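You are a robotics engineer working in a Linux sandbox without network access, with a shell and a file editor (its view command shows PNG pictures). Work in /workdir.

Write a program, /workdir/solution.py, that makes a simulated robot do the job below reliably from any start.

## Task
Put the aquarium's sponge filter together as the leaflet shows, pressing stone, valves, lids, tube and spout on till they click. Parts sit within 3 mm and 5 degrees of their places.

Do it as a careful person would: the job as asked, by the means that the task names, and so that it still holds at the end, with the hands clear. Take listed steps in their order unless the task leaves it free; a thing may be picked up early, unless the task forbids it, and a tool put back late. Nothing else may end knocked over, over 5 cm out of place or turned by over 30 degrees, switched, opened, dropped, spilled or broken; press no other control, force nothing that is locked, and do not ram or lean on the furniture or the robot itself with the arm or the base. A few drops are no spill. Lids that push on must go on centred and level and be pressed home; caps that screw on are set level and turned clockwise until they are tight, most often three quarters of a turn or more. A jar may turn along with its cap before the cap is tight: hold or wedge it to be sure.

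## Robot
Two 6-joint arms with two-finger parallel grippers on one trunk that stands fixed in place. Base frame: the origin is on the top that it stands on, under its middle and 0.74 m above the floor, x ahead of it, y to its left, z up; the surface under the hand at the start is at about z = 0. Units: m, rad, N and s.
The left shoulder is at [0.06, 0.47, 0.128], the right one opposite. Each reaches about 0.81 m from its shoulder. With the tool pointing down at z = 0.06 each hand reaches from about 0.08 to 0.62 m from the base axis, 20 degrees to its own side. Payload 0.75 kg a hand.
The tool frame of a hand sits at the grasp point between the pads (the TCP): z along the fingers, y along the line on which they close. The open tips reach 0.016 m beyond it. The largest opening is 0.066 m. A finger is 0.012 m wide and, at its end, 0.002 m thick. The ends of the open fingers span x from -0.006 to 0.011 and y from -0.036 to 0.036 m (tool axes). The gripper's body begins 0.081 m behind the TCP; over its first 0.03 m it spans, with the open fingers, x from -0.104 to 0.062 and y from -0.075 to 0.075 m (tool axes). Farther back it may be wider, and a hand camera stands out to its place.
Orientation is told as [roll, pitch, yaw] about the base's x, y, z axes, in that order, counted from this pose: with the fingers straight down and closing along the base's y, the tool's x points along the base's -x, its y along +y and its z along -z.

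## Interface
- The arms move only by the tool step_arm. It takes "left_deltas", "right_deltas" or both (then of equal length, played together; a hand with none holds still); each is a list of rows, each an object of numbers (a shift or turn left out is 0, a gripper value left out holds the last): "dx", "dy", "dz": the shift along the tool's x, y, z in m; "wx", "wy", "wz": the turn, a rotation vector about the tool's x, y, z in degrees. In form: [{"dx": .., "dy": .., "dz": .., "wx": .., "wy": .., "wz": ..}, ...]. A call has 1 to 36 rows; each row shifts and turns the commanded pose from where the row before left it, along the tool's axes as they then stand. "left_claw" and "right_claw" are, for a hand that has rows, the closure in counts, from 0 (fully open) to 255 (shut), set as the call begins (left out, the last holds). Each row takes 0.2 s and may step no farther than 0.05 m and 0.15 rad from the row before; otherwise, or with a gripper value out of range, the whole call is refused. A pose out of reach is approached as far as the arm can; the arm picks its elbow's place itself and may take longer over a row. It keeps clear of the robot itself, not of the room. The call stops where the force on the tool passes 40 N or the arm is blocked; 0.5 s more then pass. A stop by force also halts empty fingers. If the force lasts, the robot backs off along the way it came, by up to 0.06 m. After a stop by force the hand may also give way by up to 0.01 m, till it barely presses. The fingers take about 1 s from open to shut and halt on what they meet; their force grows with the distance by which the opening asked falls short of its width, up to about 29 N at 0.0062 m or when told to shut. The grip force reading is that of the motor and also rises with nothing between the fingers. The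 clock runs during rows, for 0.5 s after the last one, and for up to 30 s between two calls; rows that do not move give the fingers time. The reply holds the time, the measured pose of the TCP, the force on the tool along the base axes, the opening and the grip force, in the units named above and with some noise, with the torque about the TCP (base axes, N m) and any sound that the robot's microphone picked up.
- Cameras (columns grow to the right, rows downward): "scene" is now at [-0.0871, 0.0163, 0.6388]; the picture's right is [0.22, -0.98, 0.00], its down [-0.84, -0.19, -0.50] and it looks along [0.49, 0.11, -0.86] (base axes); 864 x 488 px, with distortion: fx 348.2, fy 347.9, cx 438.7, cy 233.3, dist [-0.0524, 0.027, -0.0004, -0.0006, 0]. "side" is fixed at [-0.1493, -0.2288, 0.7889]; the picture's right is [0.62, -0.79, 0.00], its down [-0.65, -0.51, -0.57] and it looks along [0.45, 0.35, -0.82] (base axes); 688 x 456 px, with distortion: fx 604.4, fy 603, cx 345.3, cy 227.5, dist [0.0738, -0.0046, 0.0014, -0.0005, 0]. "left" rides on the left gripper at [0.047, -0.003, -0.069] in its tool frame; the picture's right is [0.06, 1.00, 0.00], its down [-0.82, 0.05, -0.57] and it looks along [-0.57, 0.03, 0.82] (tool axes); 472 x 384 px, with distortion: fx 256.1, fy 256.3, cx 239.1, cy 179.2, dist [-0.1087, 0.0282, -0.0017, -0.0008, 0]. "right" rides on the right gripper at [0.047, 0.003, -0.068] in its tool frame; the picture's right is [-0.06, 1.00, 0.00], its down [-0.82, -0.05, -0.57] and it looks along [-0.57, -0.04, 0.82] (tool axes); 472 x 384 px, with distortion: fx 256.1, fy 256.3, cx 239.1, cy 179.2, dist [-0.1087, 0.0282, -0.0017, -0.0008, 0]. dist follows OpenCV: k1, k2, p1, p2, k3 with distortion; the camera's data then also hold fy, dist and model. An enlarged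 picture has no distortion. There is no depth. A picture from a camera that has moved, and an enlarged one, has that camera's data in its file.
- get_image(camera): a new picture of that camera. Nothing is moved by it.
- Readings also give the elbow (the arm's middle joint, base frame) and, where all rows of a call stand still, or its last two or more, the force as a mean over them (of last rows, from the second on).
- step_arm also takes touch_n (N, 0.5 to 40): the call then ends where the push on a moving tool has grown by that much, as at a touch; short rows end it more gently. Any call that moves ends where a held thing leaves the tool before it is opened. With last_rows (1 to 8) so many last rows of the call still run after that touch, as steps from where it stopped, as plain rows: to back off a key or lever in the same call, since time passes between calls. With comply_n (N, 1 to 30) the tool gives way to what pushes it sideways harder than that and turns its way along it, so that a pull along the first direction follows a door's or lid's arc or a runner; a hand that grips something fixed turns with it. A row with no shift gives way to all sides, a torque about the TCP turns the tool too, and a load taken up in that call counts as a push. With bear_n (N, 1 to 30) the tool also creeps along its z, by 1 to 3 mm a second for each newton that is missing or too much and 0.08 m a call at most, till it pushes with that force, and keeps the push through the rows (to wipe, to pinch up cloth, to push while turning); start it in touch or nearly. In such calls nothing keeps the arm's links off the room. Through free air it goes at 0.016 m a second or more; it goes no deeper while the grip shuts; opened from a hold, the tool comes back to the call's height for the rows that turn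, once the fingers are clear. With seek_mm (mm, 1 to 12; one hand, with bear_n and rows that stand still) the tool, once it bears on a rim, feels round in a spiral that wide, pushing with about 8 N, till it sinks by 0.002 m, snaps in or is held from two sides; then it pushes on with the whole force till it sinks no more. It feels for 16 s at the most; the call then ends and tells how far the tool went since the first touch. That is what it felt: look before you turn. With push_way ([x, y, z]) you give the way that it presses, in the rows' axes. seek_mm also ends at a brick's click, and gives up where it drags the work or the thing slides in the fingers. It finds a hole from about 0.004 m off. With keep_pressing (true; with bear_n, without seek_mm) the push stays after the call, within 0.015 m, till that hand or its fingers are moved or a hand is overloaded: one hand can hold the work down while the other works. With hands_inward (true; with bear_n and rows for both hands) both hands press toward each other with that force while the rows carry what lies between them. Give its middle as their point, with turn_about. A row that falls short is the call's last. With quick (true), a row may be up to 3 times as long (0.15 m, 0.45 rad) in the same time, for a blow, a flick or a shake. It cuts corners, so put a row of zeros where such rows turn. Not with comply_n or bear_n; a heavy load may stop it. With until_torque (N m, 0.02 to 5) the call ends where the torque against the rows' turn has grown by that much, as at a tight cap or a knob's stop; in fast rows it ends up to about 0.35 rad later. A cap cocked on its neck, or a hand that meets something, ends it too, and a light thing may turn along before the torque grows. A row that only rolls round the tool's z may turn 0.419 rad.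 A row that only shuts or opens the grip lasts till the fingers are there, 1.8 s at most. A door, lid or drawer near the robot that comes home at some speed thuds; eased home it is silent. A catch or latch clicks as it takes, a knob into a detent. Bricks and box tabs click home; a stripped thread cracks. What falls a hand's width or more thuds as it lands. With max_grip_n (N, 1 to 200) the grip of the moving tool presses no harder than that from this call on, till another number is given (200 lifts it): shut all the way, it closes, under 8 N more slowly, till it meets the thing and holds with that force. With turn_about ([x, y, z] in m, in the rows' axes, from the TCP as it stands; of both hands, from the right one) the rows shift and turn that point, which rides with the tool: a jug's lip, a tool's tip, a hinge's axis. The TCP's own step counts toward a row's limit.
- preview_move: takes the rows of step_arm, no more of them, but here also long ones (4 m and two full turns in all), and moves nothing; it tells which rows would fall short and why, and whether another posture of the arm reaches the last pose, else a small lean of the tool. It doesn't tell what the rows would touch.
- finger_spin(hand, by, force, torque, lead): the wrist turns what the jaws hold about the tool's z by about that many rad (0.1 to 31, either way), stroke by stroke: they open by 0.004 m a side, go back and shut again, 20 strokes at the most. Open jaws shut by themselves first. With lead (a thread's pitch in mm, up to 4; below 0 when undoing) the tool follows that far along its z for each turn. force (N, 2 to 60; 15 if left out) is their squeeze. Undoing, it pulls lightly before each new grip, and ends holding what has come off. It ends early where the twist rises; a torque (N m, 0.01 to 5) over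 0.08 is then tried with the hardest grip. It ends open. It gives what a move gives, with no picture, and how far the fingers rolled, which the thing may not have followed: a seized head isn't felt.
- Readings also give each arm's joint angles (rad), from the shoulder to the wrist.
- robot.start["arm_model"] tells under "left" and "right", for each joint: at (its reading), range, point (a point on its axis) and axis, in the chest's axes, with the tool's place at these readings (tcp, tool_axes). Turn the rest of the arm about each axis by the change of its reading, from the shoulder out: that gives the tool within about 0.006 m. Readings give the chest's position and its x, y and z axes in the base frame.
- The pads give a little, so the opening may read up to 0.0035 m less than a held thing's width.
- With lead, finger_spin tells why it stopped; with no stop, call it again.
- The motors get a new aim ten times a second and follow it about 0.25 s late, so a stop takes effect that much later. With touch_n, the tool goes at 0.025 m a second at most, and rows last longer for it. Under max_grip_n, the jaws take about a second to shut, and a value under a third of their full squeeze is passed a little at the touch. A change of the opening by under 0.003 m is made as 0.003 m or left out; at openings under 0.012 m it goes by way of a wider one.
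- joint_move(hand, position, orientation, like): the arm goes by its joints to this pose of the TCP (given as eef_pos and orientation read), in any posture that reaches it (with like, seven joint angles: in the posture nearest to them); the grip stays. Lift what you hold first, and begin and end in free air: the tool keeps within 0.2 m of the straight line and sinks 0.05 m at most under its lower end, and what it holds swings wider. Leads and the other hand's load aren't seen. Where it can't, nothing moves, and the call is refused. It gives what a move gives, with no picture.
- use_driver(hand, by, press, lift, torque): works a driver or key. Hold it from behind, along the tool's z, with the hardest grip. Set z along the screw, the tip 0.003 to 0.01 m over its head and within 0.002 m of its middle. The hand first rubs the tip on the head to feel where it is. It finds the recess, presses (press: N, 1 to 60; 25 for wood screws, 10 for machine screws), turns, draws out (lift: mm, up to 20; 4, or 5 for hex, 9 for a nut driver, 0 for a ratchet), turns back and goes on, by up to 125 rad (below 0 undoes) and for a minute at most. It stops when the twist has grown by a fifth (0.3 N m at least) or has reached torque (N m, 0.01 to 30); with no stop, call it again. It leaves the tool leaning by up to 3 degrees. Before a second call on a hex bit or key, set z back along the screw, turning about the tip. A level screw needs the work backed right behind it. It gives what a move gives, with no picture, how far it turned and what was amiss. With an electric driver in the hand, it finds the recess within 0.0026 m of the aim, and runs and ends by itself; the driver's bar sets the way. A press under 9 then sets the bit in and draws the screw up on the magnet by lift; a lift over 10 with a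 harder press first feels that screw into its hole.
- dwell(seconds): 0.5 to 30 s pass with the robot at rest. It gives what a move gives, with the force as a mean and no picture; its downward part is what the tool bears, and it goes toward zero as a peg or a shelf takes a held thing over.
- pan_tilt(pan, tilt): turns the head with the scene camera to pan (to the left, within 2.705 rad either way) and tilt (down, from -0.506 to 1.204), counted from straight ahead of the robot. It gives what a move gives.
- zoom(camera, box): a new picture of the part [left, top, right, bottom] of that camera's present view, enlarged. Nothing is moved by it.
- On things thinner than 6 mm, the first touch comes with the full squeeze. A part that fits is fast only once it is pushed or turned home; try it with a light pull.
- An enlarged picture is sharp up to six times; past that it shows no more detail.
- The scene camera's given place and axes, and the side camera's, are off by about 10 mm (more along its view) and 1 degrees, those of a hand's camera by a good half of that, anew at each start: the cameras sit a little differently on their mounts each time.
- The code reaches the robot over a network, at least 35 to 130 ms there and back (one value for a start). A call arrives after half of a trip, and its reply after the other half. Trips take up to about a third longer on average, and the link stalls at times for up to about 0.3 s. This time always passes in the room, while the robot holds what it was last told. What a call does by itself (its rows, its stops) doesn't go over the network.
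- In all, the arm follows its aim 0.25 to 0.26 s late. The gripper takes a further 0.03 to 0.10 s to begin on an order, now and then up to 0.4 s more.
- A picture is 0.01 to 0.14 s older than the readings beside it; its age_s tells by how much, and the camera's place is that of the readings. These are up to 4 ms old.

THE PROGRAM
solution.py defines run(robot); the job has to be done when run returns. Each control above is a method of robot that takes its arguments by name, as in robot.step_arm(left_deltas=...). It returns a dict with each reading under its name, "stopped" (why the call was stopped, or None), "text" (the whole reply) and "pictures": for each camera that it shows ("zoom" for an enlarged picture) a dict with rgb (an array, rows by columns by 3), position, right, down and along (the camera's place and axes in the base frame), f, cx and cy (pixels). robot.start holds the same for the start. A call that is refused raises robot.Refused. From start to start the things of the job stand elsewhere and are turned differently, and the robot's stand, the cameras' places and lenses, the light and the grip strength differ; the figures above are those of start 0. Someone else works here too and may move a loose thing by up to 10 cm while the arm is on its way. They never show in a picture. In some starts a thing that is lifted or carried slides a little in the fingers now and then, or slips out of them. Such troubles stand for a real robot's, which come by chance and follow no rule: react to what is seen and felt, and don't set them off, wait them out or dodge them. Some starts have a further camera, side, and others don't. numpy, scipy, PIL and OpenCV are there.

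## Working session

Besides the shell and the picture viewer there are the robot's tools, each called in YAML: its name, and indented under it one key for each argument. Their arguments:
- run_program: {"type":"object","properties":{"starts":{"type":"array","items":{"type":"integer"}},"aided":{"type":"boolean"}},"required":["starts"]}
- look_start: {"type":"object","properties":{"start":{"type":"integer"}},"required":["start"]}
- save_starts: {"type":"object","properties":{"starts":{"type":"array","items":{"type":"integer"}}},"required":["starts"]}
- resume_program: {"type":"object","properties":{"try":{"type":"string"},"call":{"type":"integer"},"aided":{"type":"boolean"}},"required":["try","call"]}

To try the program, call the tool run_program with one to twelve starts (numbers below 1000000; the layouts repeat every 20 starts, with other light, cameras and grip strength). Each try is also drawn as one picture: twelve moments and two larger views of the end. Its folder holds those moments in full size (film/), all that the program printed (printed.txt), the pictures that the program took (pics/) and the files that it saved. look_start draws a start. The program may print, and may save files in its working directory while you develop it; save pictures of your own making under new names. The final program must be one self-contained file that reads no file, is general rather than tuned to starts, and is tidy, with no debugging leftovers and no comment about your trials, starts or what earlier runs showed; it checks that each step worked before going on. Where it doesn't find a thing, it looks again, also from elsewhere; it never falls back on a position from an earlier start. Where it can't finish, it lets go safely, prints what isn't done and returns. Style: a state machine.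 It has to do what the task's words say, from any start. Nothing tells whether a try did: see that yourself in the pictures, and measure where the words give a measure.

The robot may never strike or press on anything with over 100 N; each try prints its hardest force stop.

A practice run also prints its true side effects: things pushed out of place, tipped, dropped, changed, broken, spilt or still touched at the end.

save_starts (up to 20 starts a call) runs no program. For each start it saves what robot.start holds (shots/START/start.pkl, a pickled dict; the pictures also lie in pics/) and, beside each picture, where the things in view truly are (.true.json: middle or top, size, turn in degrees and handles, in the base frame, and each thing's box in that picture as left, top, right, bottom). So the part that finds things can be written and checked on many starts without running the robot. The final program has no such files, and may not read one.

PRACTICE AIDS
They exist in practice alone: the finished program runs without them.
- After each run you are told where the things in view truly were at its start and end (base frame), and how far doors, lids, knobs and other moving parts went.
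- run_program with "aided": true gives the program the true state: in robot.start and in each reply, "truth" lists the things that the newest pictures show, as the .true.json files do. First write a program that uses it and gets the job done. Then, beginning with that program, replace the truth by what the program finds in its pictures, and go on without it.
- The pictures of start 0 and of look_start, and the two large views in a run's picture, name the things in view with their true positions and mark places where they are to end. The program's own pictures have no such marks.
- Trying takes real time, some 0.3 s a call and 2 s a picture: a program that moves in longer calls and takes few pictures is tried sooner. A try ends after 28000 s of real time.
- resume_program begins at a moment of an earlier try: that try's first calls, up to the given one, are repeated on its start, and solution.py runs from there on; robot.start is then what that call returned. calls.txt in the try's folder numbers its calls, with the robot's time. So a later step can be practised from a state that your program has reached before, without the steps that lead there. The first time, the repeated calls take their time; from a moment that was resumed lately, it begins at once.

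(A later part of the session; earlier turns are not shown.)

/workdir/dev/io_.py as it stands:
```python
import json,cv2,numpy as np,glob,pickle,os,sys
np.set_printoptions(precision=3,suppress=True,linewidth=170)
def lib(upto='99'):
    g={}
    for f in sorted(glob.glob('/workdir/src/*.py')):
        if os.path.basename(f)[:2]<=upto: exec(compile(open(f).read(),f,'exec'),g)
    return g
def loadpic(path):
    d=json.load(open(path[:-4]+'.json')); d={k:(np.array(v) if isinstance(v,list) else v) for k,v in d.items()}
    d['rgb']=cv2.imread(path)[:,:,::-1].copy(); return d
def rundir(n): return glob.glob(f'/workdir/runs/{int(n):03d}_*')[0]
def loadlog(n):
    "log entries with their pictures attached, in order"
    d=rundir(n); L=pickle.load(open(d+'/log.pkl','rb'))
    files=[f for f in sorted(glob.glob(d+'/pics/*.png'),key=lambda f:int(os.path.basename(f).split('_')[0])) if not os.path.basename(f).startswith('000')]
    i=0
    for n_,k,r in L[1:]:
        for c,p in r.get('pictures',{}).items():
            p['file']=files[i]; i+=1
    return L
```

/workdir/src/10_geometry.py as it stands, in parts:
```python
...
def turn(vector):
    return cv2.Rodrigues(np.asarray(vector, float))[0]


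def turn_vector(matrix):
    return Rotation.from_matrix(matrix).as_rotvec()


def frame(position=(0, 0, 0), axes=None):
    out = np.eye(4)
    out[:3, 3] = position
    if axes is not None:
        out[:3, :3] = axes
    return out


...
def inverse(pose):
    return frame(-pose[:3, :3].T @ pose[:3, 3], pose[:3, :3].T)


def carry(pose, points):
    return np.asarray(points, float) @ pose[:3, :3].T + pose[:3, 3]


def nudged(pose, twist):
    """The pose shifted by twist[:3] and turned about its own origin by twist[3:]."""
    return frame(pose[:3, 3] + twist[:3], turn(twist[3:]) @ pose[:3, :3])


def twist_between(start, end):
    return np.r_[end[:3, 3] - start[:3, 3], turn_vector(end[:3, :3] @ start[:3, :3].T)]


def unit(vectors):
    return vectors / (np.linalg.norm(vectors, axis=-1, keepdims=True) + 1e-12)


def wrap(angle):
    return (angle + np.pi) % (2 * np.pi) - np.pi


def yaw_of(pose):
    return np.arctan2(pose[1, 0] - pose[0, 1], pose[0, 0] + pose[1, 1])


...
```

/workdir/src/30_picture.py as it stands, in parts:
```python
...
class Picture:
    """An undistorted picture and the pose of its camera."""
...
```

View /tmp/m.png

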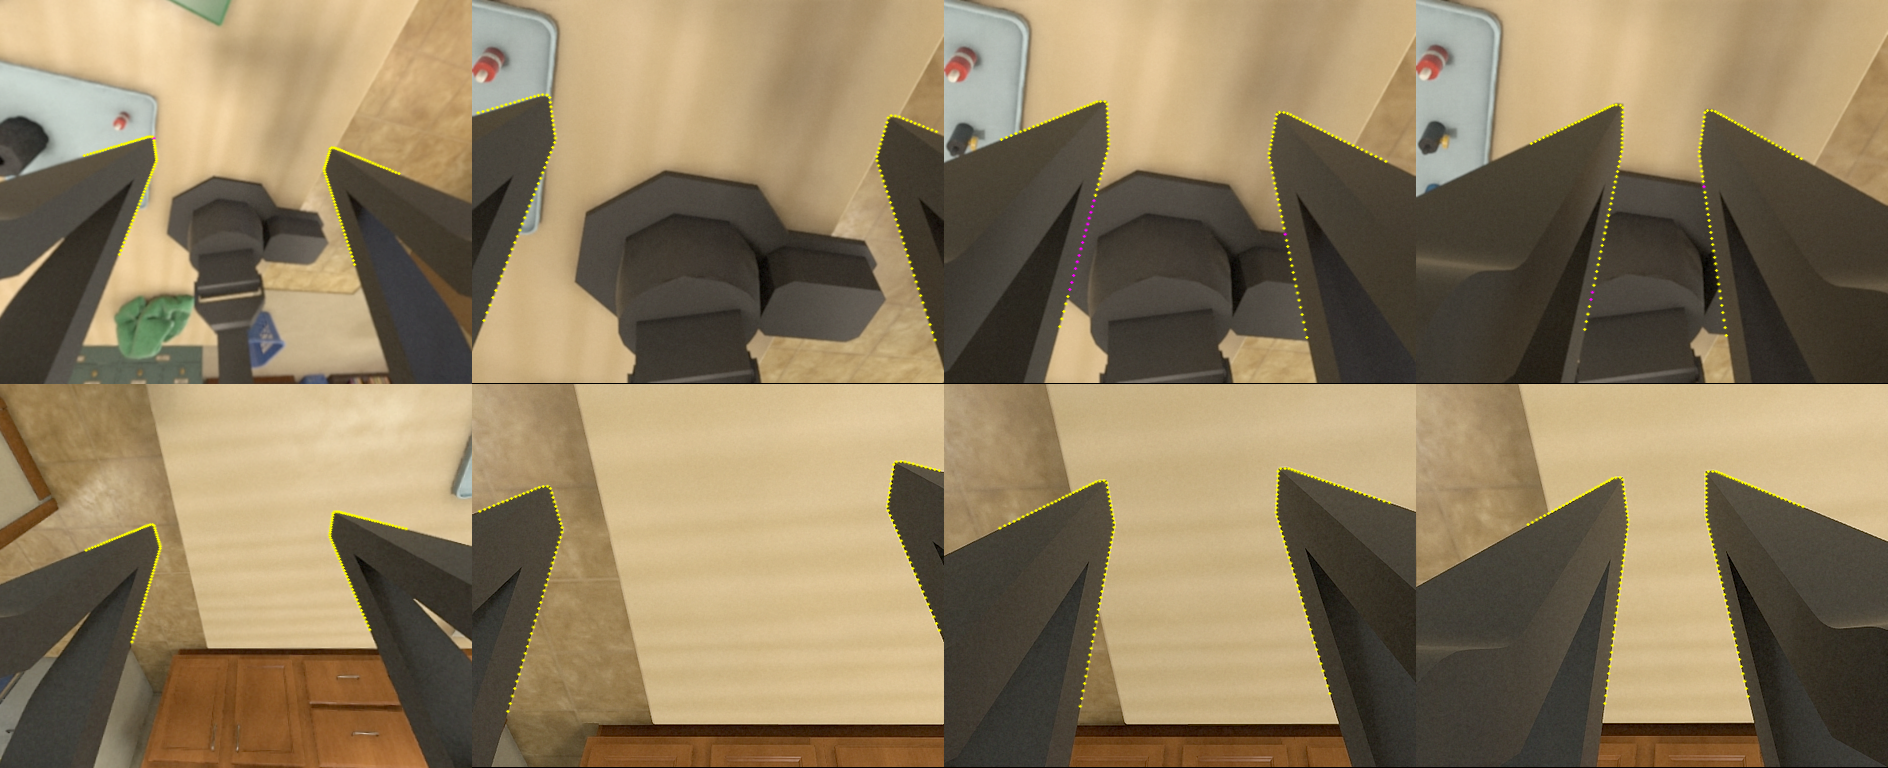

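```bash
cd /workdir; cat > src/50_arm.py <<'E'


# ---------------------------------------------------------------------------
# The arm: kinematics and moves that allow for the joints' friction
# ---------------------------------------------------------------------------

class Kinematics:
    JOINTS = [0, 1, 3, 4, 5, 6]

    def __init__(self, start, side):
        model, chest = start["arm_model"][side], np.array(start["chest position"])
        self.home = np.array(model["at"])[self.JOINTS]
        self.limits = np.array(model["range"])[self.JOINTS]
        self.pivots = np.array(model["point"])[self.JOINTS] + chest
        self.axes = unit(np.array(model["axis"])[self.JOINTS])
        tool_axes = Rotation.from_matrix(np.array(model["tool_axes"]).T).as_matrix()
        self.tool = frame(np.array(model["tcp"]) + chest, tool_axes)

    def forward(self, joints):
        """The tool's pose and its Jacobian."""
        chain, axes, pivots = np.eye(4), [], []
        for axis, pivot, angle in zip(self.axes, self.pivots, joints - self.home):
            axes.append(chain[:3, :3] @ axis)
            pivots.append(carry(chain, pivot))
            swing = turn(axis * angle)
            chain = chain @ frame(pivot - swing @ pivot, swing)
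        pose = chain @ self.tool
        return pose, np.vstack([np.cross(axes, pose[:3, 3] - pivots).T, np.array(axes).T])

    def solve(self, pose, near):
        """Joint angles for the pose, or None where it is out of reach."""
        joints = np.array(near, float)
        for _ in range(40):
            now, jacobian = self.forward(joints)
            error = twist_between(now, pose)
            if np.abs(error).max() < 1e-6:
                return joints
            step = np.linalg.solve(jacobian.T @ jacobian + 1e-7 * np.eye(6), jacobian.T @ error)
            joints += step * min(1.0, 0.4 / np.abs(step).max())
        return None

    def allows(self, joints, margin=0.06):
        return bool(((joints > self.limits[:, 0] + margin) & (joints < self.limits[:, 1] - margin)).all())


class Arm:
    """One arm, in the coordinates of its readings."""

    FRICTION = np.array([4.5, 12.0, 11.0, 6.0, 4.0, 5.0]) * 1e-3   # lag of each joint, rad
    WIDEST = 0.066

    def __init__(self, robot, side):
        self.robot, self.side = robot, side
        self.kinematics = Kinematics(robot.start, side)
        self.joints = self.kinematics.home.copy()
        self.friction = self.FRICTION.copy()
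        self.lead = np.zeros(6)
        self.sounds = []
        self.note(robot.start)

    def note(self, reply):
        """Take over the readings of a reply."""
        side = self.side
        axes = Rotation.from_euler("xyz", reply[side + "_orientation"]).as_matrix() @ TOOL_DOWN
        self.reading = frame(reply[side + "_eef_pos"], axes)
        told = np.array(reply[side + "_joint angles"])[Kinematics.JOINTS]
        solved = self.kinematics.solve(self.reading, told)
        self.joints = solved if solved is not None and np.abs(solved - told).max() < 0.02 else told
        self.gap = reply[side + "_finger_gap"]
        self.force = np.array(reply[side + "_ft_force"])
        self.stopped = reply["stopped"]
        self.reply = reply

    def call(self, rows, gap=None, **options):
        options[self.side + "_deltas"] = rows
        if gap is not None:
            options[self.side + "_claw"] = int(round(255 * np.clip(1 - gap / self.WIDEST, 0, 1)))
        self.note(self.robot.step_arm(**options))

    def rows(self, commands):
        """The rows that take the commanded joints through the given list."""
        poses = [self.kinematics.forward(joints)[0] for joints in commands]
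        steps = [inverse(before) @ after for before, after in zip(poses, poses[1:])]
        values = [np.r_[step[:3, 3], turn_vector(step[:3, :3]) / DEG] for step in steps]
        return [dict(zip(("dx", "dy", "dz", "wx", "wy", "wz"), map(float, row))) for row in values]

    def line(self, start, end, stride):
        """Joint angles along a straight path between two sets of joint angles."""
        def unrolled(joints):
            return self.kinematics.forward(np.r_[joints[:5], 0.0])[0]

        first = unrolled(start)
        twist = twist_between(first, unrolled(end))
        roll = twist_between(self.kinematics.forward(start)[0], self.kinematics.forward(end)[0])
        swing = max(np.linalg.norm(roll[3:]), abs(end[5] - start[5]) + np.linalg.norm(twist[3:]))
        count = int(max(1, np.ceil(np.linalg.norm(twist[:3]) / stride), np.ceil(swing / 0.125)))
        path, joints = [], start
        for share in np.arange(1, count) / count:
            blend = start + share * (end - start)
            joints = self.kinematics.solve(nudged(first, share * twist), np.r_[blend[:5], 0.0])
            usable = joints is not None and np.abs(joints[:5] - blend[:5]).max() < 0.6
            path.append(np.r_[joints[:5], joints[5] + blend[5]] if usable else blend)
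        return path + [end]

    def follow(self, path, gap=None, rest=0, **options):
        """Move through the joint angles, leading each joint by its friction."""
        while path:
            piece, path = path[:32], path[32:]
            lead, before = self.lead.copy(), self.joints
            commands = [before + lead]
            for joints in piece:
                change = joints - before
                lead += np.clip(np.abs(change) / 6e-4, 0, 1) * (np.sign(change) * self.friction - lead)
                commands.append(joints + lead)
                before = joints
            self.lead = lead
            self.call(self.rows(commands) + [{}] * (0 if path else rest), gap, **options)
            if self.stopped:
                self.lead = np.zeros(6)
                return False
        return True

    def go(self, goal, stride=0.03, **options):
        return self.follow(self.line(self.joints, goal, stride), **options)

    def settle(self, goal, tolerance=0.3 * MM, tries=4):
        """Work the tool onto the goal (joint angles) by its readings."""
        wanted = self.kinematics.forward(goal)[0]
        for _ in range(tries):
            error = twist_between(self.reading, wanted)
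            if np.linalg.norm(error[:3]) < tolerance and np.linalg.norm(error[3:]) < tolerance / 0.07:
                return True
            if not self.go(goal, rest=1):
                break
        return False
E
cat > dev/build.py <<'E'
import glob,sys,os
"build.py [upto] [extra files]: concatenates src into solution.py"
upto=sys.argv[1]; s=''
for f in sorted(glob.glob('/workdir/src/*.py')):
    if os.path.basename(f)[:2]<=upto: s+=open(f).read()
for f in sys.argv[2:]: s+='\n\n'+open(f).read()
open('/workdir/solution.py','w').write(s)
E
cat > dev/logw.py <<'E'
import pickle, time
np.set_printoptions(precision=2,suppress=True,linewidth=170)
class Log:
    def __init__(s,robot):
        s.r=robot; s.start=robot.start; s.log=[('start',{},s.slim(robot.start))]; s.Refused=robot.Refused; s.truth=robot.start.get('truth')
    def slim(s,r):
        r=dict(r)
        if 'pictures' in r: r['pictures']={c:{k:v for k,v in p.items() if k!='rgb'} for c,p in r['pictures'].items()}
        return r
    def __getattr__(s,n):
        def f(**k):
            r=getattr(s.r,n)(**k); s.log.append((n,k,s.slim(r))); s.truth=r.get('truth'); return r
        return f
    def mark(s,name,**k): s.log.append((name,k,{}))
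    def save(s): pickle.dump(s.log,open('log.pkl','wb'))
def run(robot):
    robot=Log(robot)
    try: main(robot)
    finally: robot.save()
E
cat > dev/e5.py <<'E'
def ori(yaw,pitch=0): return turn(yaw*DEG*UP)@turn([0,-pitch*DEG,0])@TOOL_DOWN
def jfor(a,T):
    k=a.kinematics; d=T[:3,3]-k.pivots[0]; h=np.arctan2(d[1],d[0]); sg=k.axes[0][2]
    q=np.array([h*sg,0,1.5,0,1.5,0]); P=k.forward(q)[0]
    q[5]=wrap(yaw_of(T@frame(axes=TOOL_DOWN))-yaw_of(P@frame(axes=TOOL_DOWN)))*np.sign(k.axes[5][2])
    q=k.solve(T,q)
    if q is None: return None
    q[5]=wrap(q[5]); return q if k.allows(q) else None
def main(robot):
    T={}
    for t in robot.start['truth']: T.setdefault(t['name'],[]).append(np.array(t['centre']))
    L=Arm(robot,'left'); R=Arm(robot,'right')
    cam={a.side:inverse(a.reading)@Picture(robot.start['pictures'][a.side]).pose for a in(L,R)}
    R.go(jfor(R,frame((0.3,-0.45,0.25),ori(0))))
    def zoom(a,X,rad):
        C=a.reading@cam[a.side]; l=carry(inverse(C),X); u,v=239+250*l[0]/l[2],179+250*l[1]/l[2]
        h=min(190,max(rad*256/l[2],32)); w=h*472/384; u=np.clip(u,w,472-w); v=np.clip(v,h,384-h)
        robot.zoom(camera=a.side,box=[int(u-w),int(v-h),int(u+w),int(v+h)])
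    for a in(L,R):
        robot.mark('fingers',side=a.side); robot.zoom(camera=a.side,box=[89,50,383,290])
    def look(a,X,yaw,pitch,d,rads,name,safe=0.17):
        Rm=ori(yaw,pitch); pos=X-Rm@(np.array([-0.2,0,0.98])*d)
        q=jfor(a,frame(pos,Rm))
        if q is None: print('no reach',name,yaw,pitch); return
        if safe:
            up=a.reading.copy(); up[2,3]=max(up[2,3],safe); a.go(jfor(a,up))
            a.go(jfor(a,frame((pos[0],pos[1],max(pos[2],safe)),Rm)))
        a.go(q); print(name,'arrive',twist_between(a.reading,frame(pos,Rm))*1000)
        for i in range(3):
            a.settle(q,tries=1,tolerance=1e-4); print('    ',twist_between(a.reading,frame(pos,Rm))*1000,(q-a.joints)*1000)
        robot.mark('look',what=name,side=a.side)
        for r in rads: zoom(a,X,r)
    F=T['weighted filter foot'][0]
    for yaw,pitch,d in((0,0,0.16),(-90,0,0.16),(-170,0,0.16),(60,0,0.16),(-60,0,0.22),(-60,15,0.13),(-60,0,0.13)):
        look(L,F,yaw,pitch,d,[0.1],'foot')
    for off in((3,0,0),(6,0,0),(3,0,0),(0,0,0),(0,3,0),(0,6,0),(0,3,0),(0,0,0),(0,0,3),(0,0,0)):
        look(L,F+np.array(off)*MM,-60,0,0.13,[0.1],'foot',0)
    for n in('check valve','air valve','air stone'):
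        look(L,T[n][0],0,0,0.12,[0.035],n); look(L,T[n][0],-70,20,0.14,[0.035],n)
    look(L,T['air valve'][0],90,20,0.14,[0.035],'air valve')
    for n,i,r in(('strainer lid',0,0.075),('black coarse sponge',0,0.06),('ceramic block',0,0.045)):
        look(L,T[n][i],0,0,0.14,[r],n); look(L,T[n][i],-50,25,0.14,[r],n)
    L.go(jfor(L,frame((0.3,0.5,0.25),ori(0))))
    for n,r,d in(('outlet spout',0.05,0.17),('lift tube',0.1,0.13),('blue fine sponge',0.06,0.16)):
        look(R,T[n][0],0,0,d,[r],n,0.2); look(R,T[n][0],80,25,d,[r],n,0.2)
    R.go(jfor(R,frame((0.3,-0.45,0.25),ori(0))))
E
python3 dev/build.py 59 dev/logw.py dev/e5.py
```

```text
(no output)
```

run_program:
  starts: [0,3,8]
  aided: true

```text
start 0: the program ran to its end; ended at 277 s after 239 calls; force stops 0; side effects: none; picture: runs/005_start0/film.png
truly, at the start (base frame, m): weighted filter foot middle [0.22, 0.1, 0.019], turned -10.0 degrees; ceramic block middle [0.374, 0.174, 0.018], turned 22.0 degrees; black coarse sponge middle [0.362, 0.347, 0.037], turned -90.0 degrees; ceramic block middle [0.306, -0.028, 0.022], turned -86.0 degrees; blue fine sponge middle [0.366, -0.075, 0.037], turned -86.0 degrees; strainer lid middle [0.312, 0.413, 0.052], turned -90.0 degrees; strainer lid middle [0.32, -0.144, 0.052], turned -86.0 degrees; air stone middle [0.24, 0.417, 0.019], turned -90.0 degrees; lift tube middle [0.242, -0.05, 0.074], turned -86.0 degrees; outlet spout middle [0.239, -0.131, 0.028], turned -86.0 degrees; air valve middle [0.237, 0.355, 0.021], turned -90.0 degrees; check valve middle [0.24, 0.293, 0.023], turned -90.0 degrees; rinsing tray middle [0.305, -0.086, 0.011], turned -86.0 degrees; filter leaflet middle [0.635, 0.16, 0.133], turned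 -93.0 degrees; small parts tray middle [0.3, 0.355, 0.006], turned -90.0 degrees
truly, at the end (base frame, m): weighted filter foot middle [0.22, 0.1, 0.019], turned -10.0 degrees; ceramic block middle [0.374, 0.174, 0.018], turned 22.0 degrees; black coarse sponge middle [0.362, 0.347, 0.037], turned -90.0 degrees; ceramic block middle [0.306, -0.028, 0.022], turned -86.0 degrees; blue fine sponge middle [0.366, -0.075, 0.037], turned -86.0 degrees; strainer lid middle [0.312, 0.413, 0.052], turned -90.0 degrees; strainer lid middle [0.32, -0.144, 0.052], turned -86.0 degrees; air stone middle [0.24, 0.417, 0.019], turned -90.0 degrees; lift tube middle [0.242, -0.05, 0.074], turned -86.0 degrees; outlet spout middle [0.239, -0.131, 0.028], turned -86.0 degrees; air valve middle [0.237, 0.355, 0.021], turned -90.0 degrees; check valve middle [0.24, 0.293, 0.023], turned -90.0 degrees; small parts tray middle [0.3, 0.355, 0.006], turned -90.0 degrees; green soccer jersey middle [0.153, 0.826, 0.032], its own corners (two of the hem, then the upper outer ends) [[0.161, 0.808, 0.021], [0.167, 0.829, 0.001], [0.093, 0.845, 0.001], [0.257, 0.85, 0.007]], the middle of its top edge [0.156, 0.888, 0.001], 19% lying open; rinsing tray middle [0.305, -0.086, 0.011], turned -86.0 degrees
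13 -5.94 -7.62 -5.42 -1.69]
ceramic block arrive [ 0.4   0.5   0.2   7.02 -4.98 -7.02]
     [-1.6  -1.    0.3  -5.    6.    0.98] [ 0.7  -1.1   0.5   7.93  1.18  0.21]
     [ 2.3   1.   -0.5   1.99 -9.    1.99] [-1.9   0.02  1.64 -7.99 -6.48  1.55]
     [-2.5 -0.9 -0.2  0.   9.   0. ] [ 2.75  0.64 -0.23  6.58  5.87  1.51]
ceramic block arrive [ 0.82 -0.74  3.71 -1.91 -7.55 -3.57]
     [-1.28 -0.34 -3.89 -4.07 15.41 10.52] [-1.41  7.32  4.94 12.29 -3.21  4.24]
     [  0.62   0.76   2.61   2.08 -13.74 -10.21] [ 0.19 -8.05  0.48 -7.75 -1.16 -7.68]
     [ 0.02 -1.14 -2.69 -0.66 11.22  4.08] [-0.59 10.3  -2.23  8.19  0.21  0.23]
outlet spout arrive [ 2.1  -0.1  -0.7  -5.   -4.   -1.99]
     [-3.2  -0.2   1.1   9.    1.99  3.01] [  4.82 -10.04   8.75   5.42  -6.18   1.25]
     [  1.3    0.4   -0.6  -10.01  -6.98   3.03] [  2.81   7.31  -7.05 -10.43   6.17   0.9 ]
     [-0.4  -0.1   0.8   1.99  7.   -3.99] [-3.02 -0.49 -2.1   7.26  3.5   0.19]
outlet spout arrive [ 1.72  1.72  3.12  8.89 -3.37 -9.57]
     [ -1.28  -1.08  -3.98 -15.91   5.66  13.55] [ 2.02  8.82  2.29 -3.97  6.86 -9.55]
     [ 1.32  2.32  6.12 25.95 -4.5  -5.74] [ -7.52 -10.11  -6.19  18.31  -3.98  -8.55]
     [ -0.98  -1.58  -8.68 -25.86  12.74   0.18] [  5.35  17.27   8.93 -12.05  -0.77   8.85]
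lift tube arrive [ 2.2  -1.    1.   -2.02 -6.99  5.01]
     [-0.9   0.6  -0.7  -0.01  7.   -3.  ] [-0.57  2.74 -1.77  6.56  1.48  2.54]
     [ 1.2  -1.4  -0.7  -0.02 -7.    5.  ] [-0.66 -5.25 10.18 -6.58 -7.32 -5.83]
     [-0.6   1.4   1.3  -2.02  6.99 -5.01] [ -0.26   7.47 -15.48   5.85  12.35   4.8 ]
lift tube arrive [-0.04  1.17  2.48 12.77  1.48 -5.07]
     [  0.36  -0.33  -2.02 -10.82   0.08   1.41] [ 1.3   6.2  -2.61 -7.06  5.42  2.9 ]
     [-2.14  0.17  1.58  6.36  5.33  4.2 ] [ 0.6  -5.23  1.56 10.64  1.88 -6.53]
     [  3.66  -0.53  -1.52  -5.48 -10.08  -9.83] [ -1.89   4.31  -0.34 -16.34  -6.32  11.87]
blue fine sponge arrive [-1.1  -1.2   2.8   2.98 -5.01  6.99]
     [-0.4  0.7 -0.3 -5.   2.  -0. ] [ 2.02  5.84 -8.38 -1.22  7.78  1.96]
     [-0.4  0.  -2.   2.   0.   0. ] [  0.21  -2.96  11.44   1.14 -10.12   0.29]
     [ 1.3  -1.7   1.3  -3.   -9.    1.01] [-0.45 -4.71  3.19 -9.13 -1.14 -2.05]
blue fine sponge arrive [ 0.26 -0.02  1.59 -1.95 -1.5  -7.58]
     [-1.74  1.78 -2.91  6.82  8.02  2.47] [ 1.28  3.69  7.12 13.9  -7.   -7.8 ]
     [ 1.26 -2.92  3.69 -1.43 -9.87  1.62] [-5.26 -9.56 -1.06 -6.87  5.13 -3.66]
     [ 0.96  0.88 -4.31  2.45 12.46 -7.82] [-3.32 11.18  1.44 10.36 -4.74  0.28]

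start 3: the program ran to its end; ended at 282 s after 239 calls; force stops 0; side effects: none; picture: runs/005_start3/film.png
truly, at the start (base frame, m): weighted filter foot middle [0.264, 0.083, 0.019], turned -41.0 degrees; ceramic block middle [0.284, 0.243, 0.022], turned -94.0 degrees; black coarse sponge middle [0.344, 0.289, 0.037], turned -94.0 degrees; ceramic block middle [0.305, -0.087, 0.022], turned -90.0 degrees; blue fine sponge middle [0.362, -0.137, 0.037], turned -90.0 degrees; strainer lid middle [0.298, 0.358, 0.052], turned -94.0 degrees; strainer lid middle [0.312, -0.203, 0.052], turned -90.0 degrees; air stone middle [0.227, 0.367, 0.019], turned -94.0 degrees; lift tube middle [0.24, -0.105, 0.074], turned -90.0 degrees; outlet spout middle [0.231, -0.185, 0.028], turned -90.0 degrees; air valve middle [0.22, 0.305, 0.021], turned -94.0 degrees; check valve middle [0.219, 0.243, 0.023], turned -94.0 degrees; rinsing tray middle [0.3, -0.145, 0.011], turned -90.0 degrees; filter leaflet middle [0.585, 0.052, 0.133], turned -104.0 degrees; small parts tray middle [0.283, 0.301, 0.006], turned -94.0 degrees
truly, at the end (base frame, m): weighted filter foot middle [0.264, 0.083, 0.019], turned -41.0 degrees; ceramic block middle [0.284, 0.243, 0.022], turned -94.0 degrees; black coarse sponge middle [0.344, 0.289, 0.037], turned -94.0 degrees; ceramic block middle [0.305, -0.087, 0.022], turned -90.0 degrees; blue fine sponge middle [0.362, -0.137, 0.037], turned -90.0 degrees; strainer lid middle [0.298, 0.358, 0.052], turned -94.0 degrees; strainer lid middle [0.312, -0.203, 0.052], turned -90.0 degrees; air stone middle [0.227, 0.367, 0.019], turned -94.0 degrees; lift tube middle [0.24, -0.105, 0.074], turned -90.0 degrees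; outlet spout middle [0.231, -0.185, 0.028], turned -90.0 degrees; air valve middle [0.22, 0.305, 0.021], turned -94.0 degrees; check valve middle [0.219, 0.243, 0.023], turned -94.0 degrees; small parts tray middle [0.283, 0.301, 0.006], turned -94.0 degrees; green soccer jersey middle [0.153, 0.776, 0.032], its own corners (two of the hem, then the upper outer ends) [[0.161, 0.758, 0.021], [0.167, 0.779, 0.001], [0.092, 0.795, 0.001], [0.257, 0.8, 0.007]], the middle of its top edge [0.156, 0.838, 0.001], 19% lying open; rinsing tray middle [0.3, -0.145, 0.011], turned -90.0 degrees
03  8.48 10.66  2.38]
ceramic block arrive [ 1.5   0.5  -1.1  10.   -1.98 -4.01]
     [-1.1  -0.3   1.2  -8.99  2.03  6.99] [-1.52 -6.14  2.2   7.67 -1.52  3.55]
     [ 1.6   0.4  -1.8  10.   -1.99 -2.01] [ 0.45  7.96 -2.03 -8.31  0.33  0.49]
     [-1.6  -0.1   1.3  -9.    1.99 -2.01] [-0.66 -7.82  3.59  7.62 -1.3  -4.58]
ceramic block arrive [ -0.88  -1.54   3.91 -19.35  -0.63  11.93]
     [  0.02   1.26  -4.19  17.77   3.33 -15.37] [ -1.38  11.94   3.57  -4.31  -0.23 -17.22]
     [  0.02  -0.84   5.71 -19.48 -11.51   3.69] [ -2.73 -19.64  -2.97   8.42   1.35  -1.6 ]
     [ 0.22  1.46 -6.69 22.95 11.02  3.37] [  6.11  19.98   5.34 -17.73  -3.36  15.6 ]
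outlet spout arrive [ 1.7   0.9  -0.3  -6.   -2.    0.01]
     [-1.6   0.3   0.5   5.    4.   -1.99] [ 1.32 -3.38  1.91  5.83 -1.28  2.55]
     [ 2.   -0.2  -1.1  -5.03 -6.98  9.02] [-0.63  3.7  -0.25 -8.53 -1.89 -8.57]
     [-1.5   0.3   3.5  13.99  2.06 -8.99] [ -0.35 -10.36  -0.76   8.04  -0.57   7.56]
outlet spout arrive [ 0.02  0.52  2.32  6.12 -7.53 -2.67]
     [-1.38  1.42 -4.18 -3.91 16.3   5.5 ] [ 2.54 14.03  4.03  8.49 -1.08 -5.55]
     [  2.02  -0.88   4.22   1.07 -13.08  -5.63] [-1.87 -8.41 -8.55 -9.78  3.7   7.86]
     [-0.08  0.42 -3.38 -2.47 13.28 -5.79] [-1.91 10.44  3.99  5.62 -3.02  1.93]
lift tube arrive [ 1.4  -0.2   0.2  -2.02 -6.99  5.01]
     [-1.6  -1.4  -0.1  -2.02  4.99 -9.  ] [ 0.43 -3.87  5.46  3.8   2.23  9.23]
     [ 1.9   1.5   0.1   5.   -7.   -0.02] [-0.68  2.2  -3.27 -4.52 -6.26 -0.42]
     [-1.5  -1.6   0.   -5.    9.   -0.02] [-1.28 -1.49  1.93  6.37  7.65 -1.63]
lift tube arrive [-0.34  0.07  1.68  4.15 -7.18 -4.68]
     [-0.74  2.07 -1.72 -1.93 10.44 -4.07] [ 3.25  9.56 -3.54  4.7   0.46  6.96]
     [-1.04 -0.93  1.58  2.64 -4.16  3.58] [ 1.31 -8.09  2.68 -1.17  1.2  -1.89]
     [ 0.66  1.97 -0.62  2.86  8.71 -1.52] [-3.24  8.88 -5.27 10.8   0.11 -4.71]
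blue fine sponge arrive [-0.6   0.8   1.    5.01  4.99  3.01]
     [ 1.9  -1.5  -3.9  -9.98 -7.02 -4.96] [ -0.17   2.9    8.81 -11.75  -8.41   5.12]
     [-1.4   0.6   3.4   7.    1.99  2.01] [ 0.64 -4.95 -4.26  5.96  5.03 -1.63]
     [ 1.4  -0.3  -1.4  -9.   -2.    0.01] [ 0.39  6.54 -4.69 -7.23  3.88  0.67]
blue fine sponge arrive [-2.04 -0.82  2.79  2.17 -6.83 -0.68]
     [ 0.16  1.38 -1.41  3.49 12.27  2.17] [-2.14  9.68 -5.24 10.38  6.63 -5.39]
     [  0.26  -1.42   0.69  -0.4  -10.05  -8.38] [  0.19  -8.8    7.58  -6.43 -10.46   7.27]
     [ 0.76  2.08 -0.91  2.73  7.8   3.06] [ 0.39 10.17 -7.46  7.08  4.13 -3.53]

start 8: the program ran to its end; ended at 298 s after 239 calls; force stops 0; side effects: none; picture: runs/005_start8/film.png
truly, at the start (base frame, m): weighted filter foot middle [0.293, 0.105, 0.019], turned -1.0 degrees; ceramic block middle [0.366, 0.22, 0.018], turned -62.0 degrees; black coarse sponge middle [0.307, 0.326, 0.037], turned -103.0 degrees; ceramic block middle [0.309, -0.026, 0.022], turned -93.0 degrees; blue fine sponge middle [0.363, -0.079, 0.037], turned -93.0 degrees; strainer lid middle [0.312, 0.402, 0.052], turned -93.0 degrees; strainer lid middle [0.31, -0.142, 0.052], turned -93.0 degrees; air stone middle [0.24, 0.409, 0.019], turned -93.0 degrees; lift tube middle [0.243, -0.041, 0.074], turned -93.0 degrees; outlet spout middle [0.23, -0.12, 0.028], turned -93.0 degrees; air valve middle [0.234, 0.347, 0.021], turned -93.0 degrees; check valve middle [0.234, 0.285, 0.023], turned -93.0 degrees; rinsing tray middle [0.301, -0.084, 0.011], turned -93.0 degrees; filter leaflet middle [0.599, 0.087, 0.133], turned -90.0 degrees; small parts tray middle [0.297, 0.345, 0.006], turned -93.0 degrees
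truly, at the end (base frame, m): weighted filter foot middle [0.293, 0.105, 0.019], turned -1.0 degrees; ceramic block middle [0.366, 0.22, 0.018], turned -62.0 degrees; black coarse sponge middle [0.307, 0.326, 0.037], turned -103.0 degrees; ceramic block middle [0.309, -0.026, 0.022], turned -93.0 degrees; blue fine sponge middle [0.363, -0.079, 0.037], turned -93.0 degrees; strainer lid middle [0.312, 0.402, 0.052], turned -93.0 degrees; strainer lid middle [0.31, -0.142, 0.052], turned -93.0 degrees; air stone middle [0.24, 0.409, 0.019], turned -93.0 degrees; lift tube middle [0.243, -0.041, 0.074], turned -93.0 degrees; outlet spout middle [0.23, -0.12, 0.028], turned -93.0 degrees; air valve middle [0.234, 0.347, 0.021], turned -93.0 degrees; check valve middle [0.234, 0.285, 0.023], turned -93.0 degrees; small parts tray middle [0.297, 0.345, 0.006], turned -93.0 degrees; green soccer jersey middle [0.153, 0.826, 0.032], its own corners (two of the hem, then the upper outer ends) [[0.161, 0.808, 0.021], [0.167, 0.829, 0.001], [0.093, 0.845, 0.001], [0.257, 0.85, 0.007]], the middle of its top edge [0.156, 0.888, 0.001], 19% lying open; rinsing tray middle [0.301, -0.084, 0.011], turned -93.0 degrees
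  1.06 -1.99 10.82 11.47 -4.52] [ 2.02 14.98 -4.86 -9.99  2.51  0.37]
ceramic block arrive [ 2.    1.8  -0.6  10.   -2.   -0.01]
     [-2.3  -1.1   0.   -6.99  5.01  1.98] [ 1.73 -3.72  4.74  8.78 -1.96  1.74]
     [ 0.4 -0.4 -0.7  5.   0.   0. ] [ 2.07  4.44 -3.28 -3.82  2.17  2.94]
     [-1.3  -0.7   0.5  -9.    1.99 -2.01] [-0.57 -4.86  4.49  8.22 -4.18 -4.42]
ceramic block arrive [ 0.12  0.56  1.91  1.89 -4.33  2.45]
     [-1.98 -0.84 -3.29 -1.83 12.61  2.23] [ 1.99  5.7   5.02  8.61 -1.03  0.73]
     [  1.62   0.26   4.21   1.12 -15.73  -5.81] [ 0.61 -8.6  -5.27 -9.61  1.23 -1.21]
     [ 0.42 -0.74 -2.59 -5.23 12.11 11.4 ] [-2.69  9.81 -0.05  9.89 -2.86  4.77]
outlet spout arrive [ 2.9  -1.1  -0.2  -9.    0.01  3.  ]
     [-2.2  -0.2  -0.7   3.99  5.01 -2.99] [ 2.01 -4.27  7.71  6.15 -5.33  4.41]
     [ 1.8  -0.9  -0.6  -2.01 -7.    4.01] [-1.48 -0.85  3.05 -7.29 -2.84 -4.79]
     [-1.2   0.3  -0.2  -0.01  3.   -5.  ] [1.78 0.27 0.32 2.8  0.5  6.51]
outlet spout arrive [-1.28  0.42  2.82  7.41 -5.92 -0.83]
     [-1.58  2.02 -1.58  0.83 14.57  0.04] [ 1.7   9.02 -1.84 12.57  1.77 -1.31]
     [  1.02  -2.48   1.12   5.98 -13.98  -2.6 ] [ -4.13 -14.2    9.21  -5.84  -8.3   -2.27]
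     [ 0.02  2.22 -1.98 -9.37 14.44 -4.75] [ 3.8  17.2  -9.41  0.6   6.56 11.08]
lift tube arrive [  2.8   -1.2    1.1    2.01 -10.    -2.01]
     [-2.   1.2  0.1  2.   4.   0. ] [ 3.07  1.32 -2.35  4.45  0.54  3.23]
     [ 1.4  -1.6  -2.1  -2.   -6.    0.01] [-1.32 -4.47 13.82 -6.33 -9.52 -1.61]
     [-1.6  0.5  2.4  0.   5.   0. ] [  1.61   1.31 -10.01   4.69  10.42   1.74]
lift tube arrive [-1.04  0.67  2.88  9.3   4.83 -0.8 ]
     [ 0.96 -0.33 -2.92 -9.01 -1.17 -3.02] [ 0.77  6.3   0.79 -8.2  -0.79  6.22]
     [-1.44  0.27  3.78  8.2  -1.48  7.26] [ 0.98 -8.04 -1.97  5.97  3.33 -7.94]
     [  1.76  -0.13  -4.62 -11.8    0.25  -0.59] [-1.69 11.33  0.4  -5.78 -1.4   0.05]
blue fine sponge arrive [-0.5 -0.2  1.2  0.   0.   2. ]
     [ 0.3  -0.2  -2.3   4.    3.   -1.99] [ -2.75  -1.83  10.57   4.75 -10.33  -0.47]
     [ 1.6  -0.5   2.5  -7.   -5.    0.02] [  0.04   4.94 -16.21  -8.1   14.17  -0.29]
     [-1.6  0.4 -1.5  3.   2.   0. ] [ 1.83 -3.89 11.18  3.36 -8.62  2.03]
blue fine sponge arrive [-0.44 -0.02  2.19 -3.93 -1.15 -0.59]
     [ -1.04  -0.22  -2.51   4.78   8.4  -13.53] [-0.86 -0.88 10.69  7.33 -9.09  8.58]
     [ 1.36 -0.42  0.79 -4.57 -4.7   4.72] [-0.85  1.9  -6.09 -6.3   4.34 -2.67]
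     [-0.74  1.38  0.79 10.29  4.66 -0.81] [-1.14 -0.85  0.98 13.12 -1.59 -4.85]
```

```bash
cd /workdir/dev; cat >> io_.py <<'E'
def rundir(n):
    if isinstance(n,str) and '_' in n: a,b=n.split('_'); return f'/workdir/runs/{int(a):03d}_start{b}'
    return glob.glob(f'/workdir/runs/{int(n):03d}_*')[0]
E
cat > an1.py <<'E'
from io_ import *
globals().update(lib('59'))
np.set_printoptions(precision=1)
class RB: pass
L=loadlog('5_0'); rb=RB(); rb.start=L[0][2]; h='left'
a=Arm(rb,h); C=a.reading.copy(); qc=a.joints.copy(); out=[]
for n,k,r in L:
    if h+'_deltas' in k:
        for w in k[h+'_deltas']:
            C=C@frame([w.get(x,0) for x in('dx','dy','dz')],turn(np.array([w.get(x,0) for x in('wx','wy','wz')])*DEG))
        q0=a.joints; a.note(r); qn=a.kinematics.solve(C,a.joints)
        out.append((len(k[h+'_deltas']),(qn-qc)*1e3,(a.joints-q0)*1e3,(qn-a.joints)*1e3)); qc=qn
for o in out[2:5]+out[38:66]: print(o[0],*[' '.join('%6.1f'%x for x in np.clip(v,-999,999))+' |' for v in o[1:]])
E
python3 an1.py
```

```text
1  -16.8   29.0  -26.2   24.9   -3.6  -10.8 |  -11.0    4.5    0.8   18.0  -14.0    2.4 |   -9.2   17.2  -20.5   13.4    4.1   -8.8 |
2   11.9    0.5   -5.1  -17.2   18.2   -3.4 |    1.6    4.2  -10.2  -10.1   19.5   -8.9 |    1.2   13.4  -15.4    6.3    2.8   -3.3 |
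2    1.4  -27.7   27.4   16.9  -17.5   15.7 |    0.5   -7.9   12.5   15.8  -16.1    6.2 |    2.1   -6.4   -0.5    7.4    1.3    6.2 |
3  -43.4  293.1 -342.6   36.6  343.6  -53.7 |  -37.2  278.8 -346.4   37.0  344.7  -61.4 |   -7.3   15.4  -24.6   10.9   14.2   -7.8 |
1    3.8    5.0   88.7    3.3  -87.1   13.3 |   -0.9    9.8   60.7    1.4  -75.7    3.0 |   -2.7   10.6    3.5   12.8    2.8    2.5 |
2    6.7  -27.7    4.9    1.8   -3.4    0.4 |    1.0   -7.7    4.9    5.4   -3.9    2.7 |    3.0   -9.4    3.4    9.2    3.3    0.2 |
2    0.2   27.7    0.3  -15.7    6.6  -12.3 |    3.2    8.9    0.5  -11.5    6.1   -2.0 |   -0.0    9.3    3.3    5.1    3.8  -10.1 |
2  -12.6  -28.9  -13.9   20.2  -11.9   -0.3 |   -9.2   -5.7   -7.4   17.0    0.0   -3.4 |   -3.4  -13.9   -3.3    8.2   -8.1   -7.0 |
1   -1.1   28.6   15.5  -21.2   -4.4   -4.1 |   -2.0    2.1   11.0  -14.0  -17.6   -7.5 |   -2.5   12.6    1.2    1.1    5.1   -3.6 |
2    9.6    2.6  -31.3   16.8   21.1   13.5 |    6.1    5.9  -16.7    5.3   20.2   11.7 |    1.1    9.3  -13.4   12.6    6.0   -1.7 |
2  -14.4  -27.5   29.7   -8.1  -15.2  -18.6 |   -7.0   -6.9   15.2   -1.0  -16.2  -14.8 |   -6.3  -11.2    1.1    5.5    7.0   -5.5 |
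2   10.8   27.4  -29.5    8.0   17.1   16.5 |    2.1    9.9  -18.0    6.8   21.4    8.5 |    2.4    6.3  -10.4    6.7    2.6    2.5 |
1  -16.7  -26.7   27.6  -17.7  -19.3  -19.4 |   -3.2  -10.7   15.4  -18.3  -18.7   -6.6 |  -11.1   -9.7    1.8    7.3    2.1  -10.2 |
2   -4.2   32.0  -31.9   24.0   15.8   -2.3 |   -6.2   13.3  -15.0   24.7    9.1   -2.4 |   -9.1    9.1  -15.1    6.6    8.8  -10.1 |
2   10.8  -29.4   27.2  -24.6   -9.7   -0.5 |   -1.7   -5.5    4.8  -17.9   -1.4   -4.3 |    3.4  -14.8    7.4   -0.1    0.5   -6.3 |
2    3.6    7.9    0.5   17.2   -0.1   14.1 |    5.7   -0.9    4.9    8.3   -3.9    8.7 |    1.3   -6.0    2.9    8.8    4.3   -0.8 |
1    5.0  -10.5    0.4  -15.1   10.5    2.5 |    4.3   -3.7   -0.6  -10.2   14.5   -0.2 |    1.9  -12.8    4.0    3.9    0.3    1.9 |
2    1.0   25.1    0.7   19.2  -19.6    2.8 |    4.2    5.8   -0.7    9.7  -11.2    8.9 |   -1.3    6.5    5.4   13.4   -8.1   -4.3 |
2  -12.8  -28.8    2.1  -14.2   -1.1  -16.3 |   -9.0  -12.9    1.7   -3.3   -8.6  -16.2 |   -5.2   -9.4    5.8    2.6   -0.6   -4.3 |
2   14.7   32.0   -0.1   12.8   16.0   20.0 |    7.4   11.5   -0.6    4.1   15.8   13.4 |    2.1   11.1    6.3   11.3   -0.4    2.3 |
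1    5.2  -31.3    5.9  -15.4  -17.4    4.0 |    4.2   -7.7    1.8   -7.6  -13.3    6.1 |    3.1  -12.5   10.4    3.5   -4.5    0.3 |
2    1.5   23.3    3.7   16.1   12.4  -12.0 |    2.7   -1.3   10.3   12.1    3.6   -2.3 |    1.9   12.1    3.7    7.5    4.3   -9.5 |
2  -10.5    3.3  -28.7  -19.7    0.6    4.1 |   -2.5    5.2  -10.9  -17.0    2.7    1.8 |   -6.1   10.2  -14.1    4.9    2.1   -7.2 |
2    9.8  -27.4   26.4   21.2  -10.1   -5.5 |    4.2  -12.1   12.0   15.2  -10.7    0.3 |   -0.5   -5.1    0.3   10.9    2.8  -13.0 |
1  -15.2    3.6    3.6  -18.2   14.0   -4.9 |   -5.9   -3.9    9.2  -14.2   14.5   -9.3 |   -9.8    2.5   -5.3    6.9    2.3   -8.6 |
2   -0.4   24.6  -28.1   20.2  -15.9   14.4 |   -3.6   17.0  -21.7   20.2   -8.7    5.4 |   -6.7   10.1  -11.7    6.9   -4.9    0.4 |
2   12.0  -37.1   38.2  -24.1    4.6  -11.1 |    9.6  -18.0   21.2  -23.7   -1.4    3.6 |   -4.3   -9.0    5.4    6.5    1.1  -14.4 |
2  -15.2   29.2  -27.2   23.6    5.6   -4.4 |   -9.1    3.1   -2.6   20.7   -1.9   -4.3 |  -10.4   17.1  -19.2    9.5    8.7  -14.4 |
1   -0.8  -30.8   30.9  -21.0    0.9   -3.8 |   -0.8   -7.7    8.1  -13.8    6.2   -6.3 |  -10.4   -6.0    3.5    2.3    3.4  -11.9 |
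2    4.3   24.8    0.4   16.7  -12.7   12.9 |   -1.3    6.4    4.6    9.5  -10.0    2.2 |   -4.8   12.4   -0.7    9.5    0.7   -1.2 |
2    6.5  -29.3  -26.0  -16.5   12.7    0.4 |    1.4  -10.1  -13.9   -7.7   11.8    1.4 |    0.3   -6.8  -12.7    0.7    1.5   -2.2 |
```

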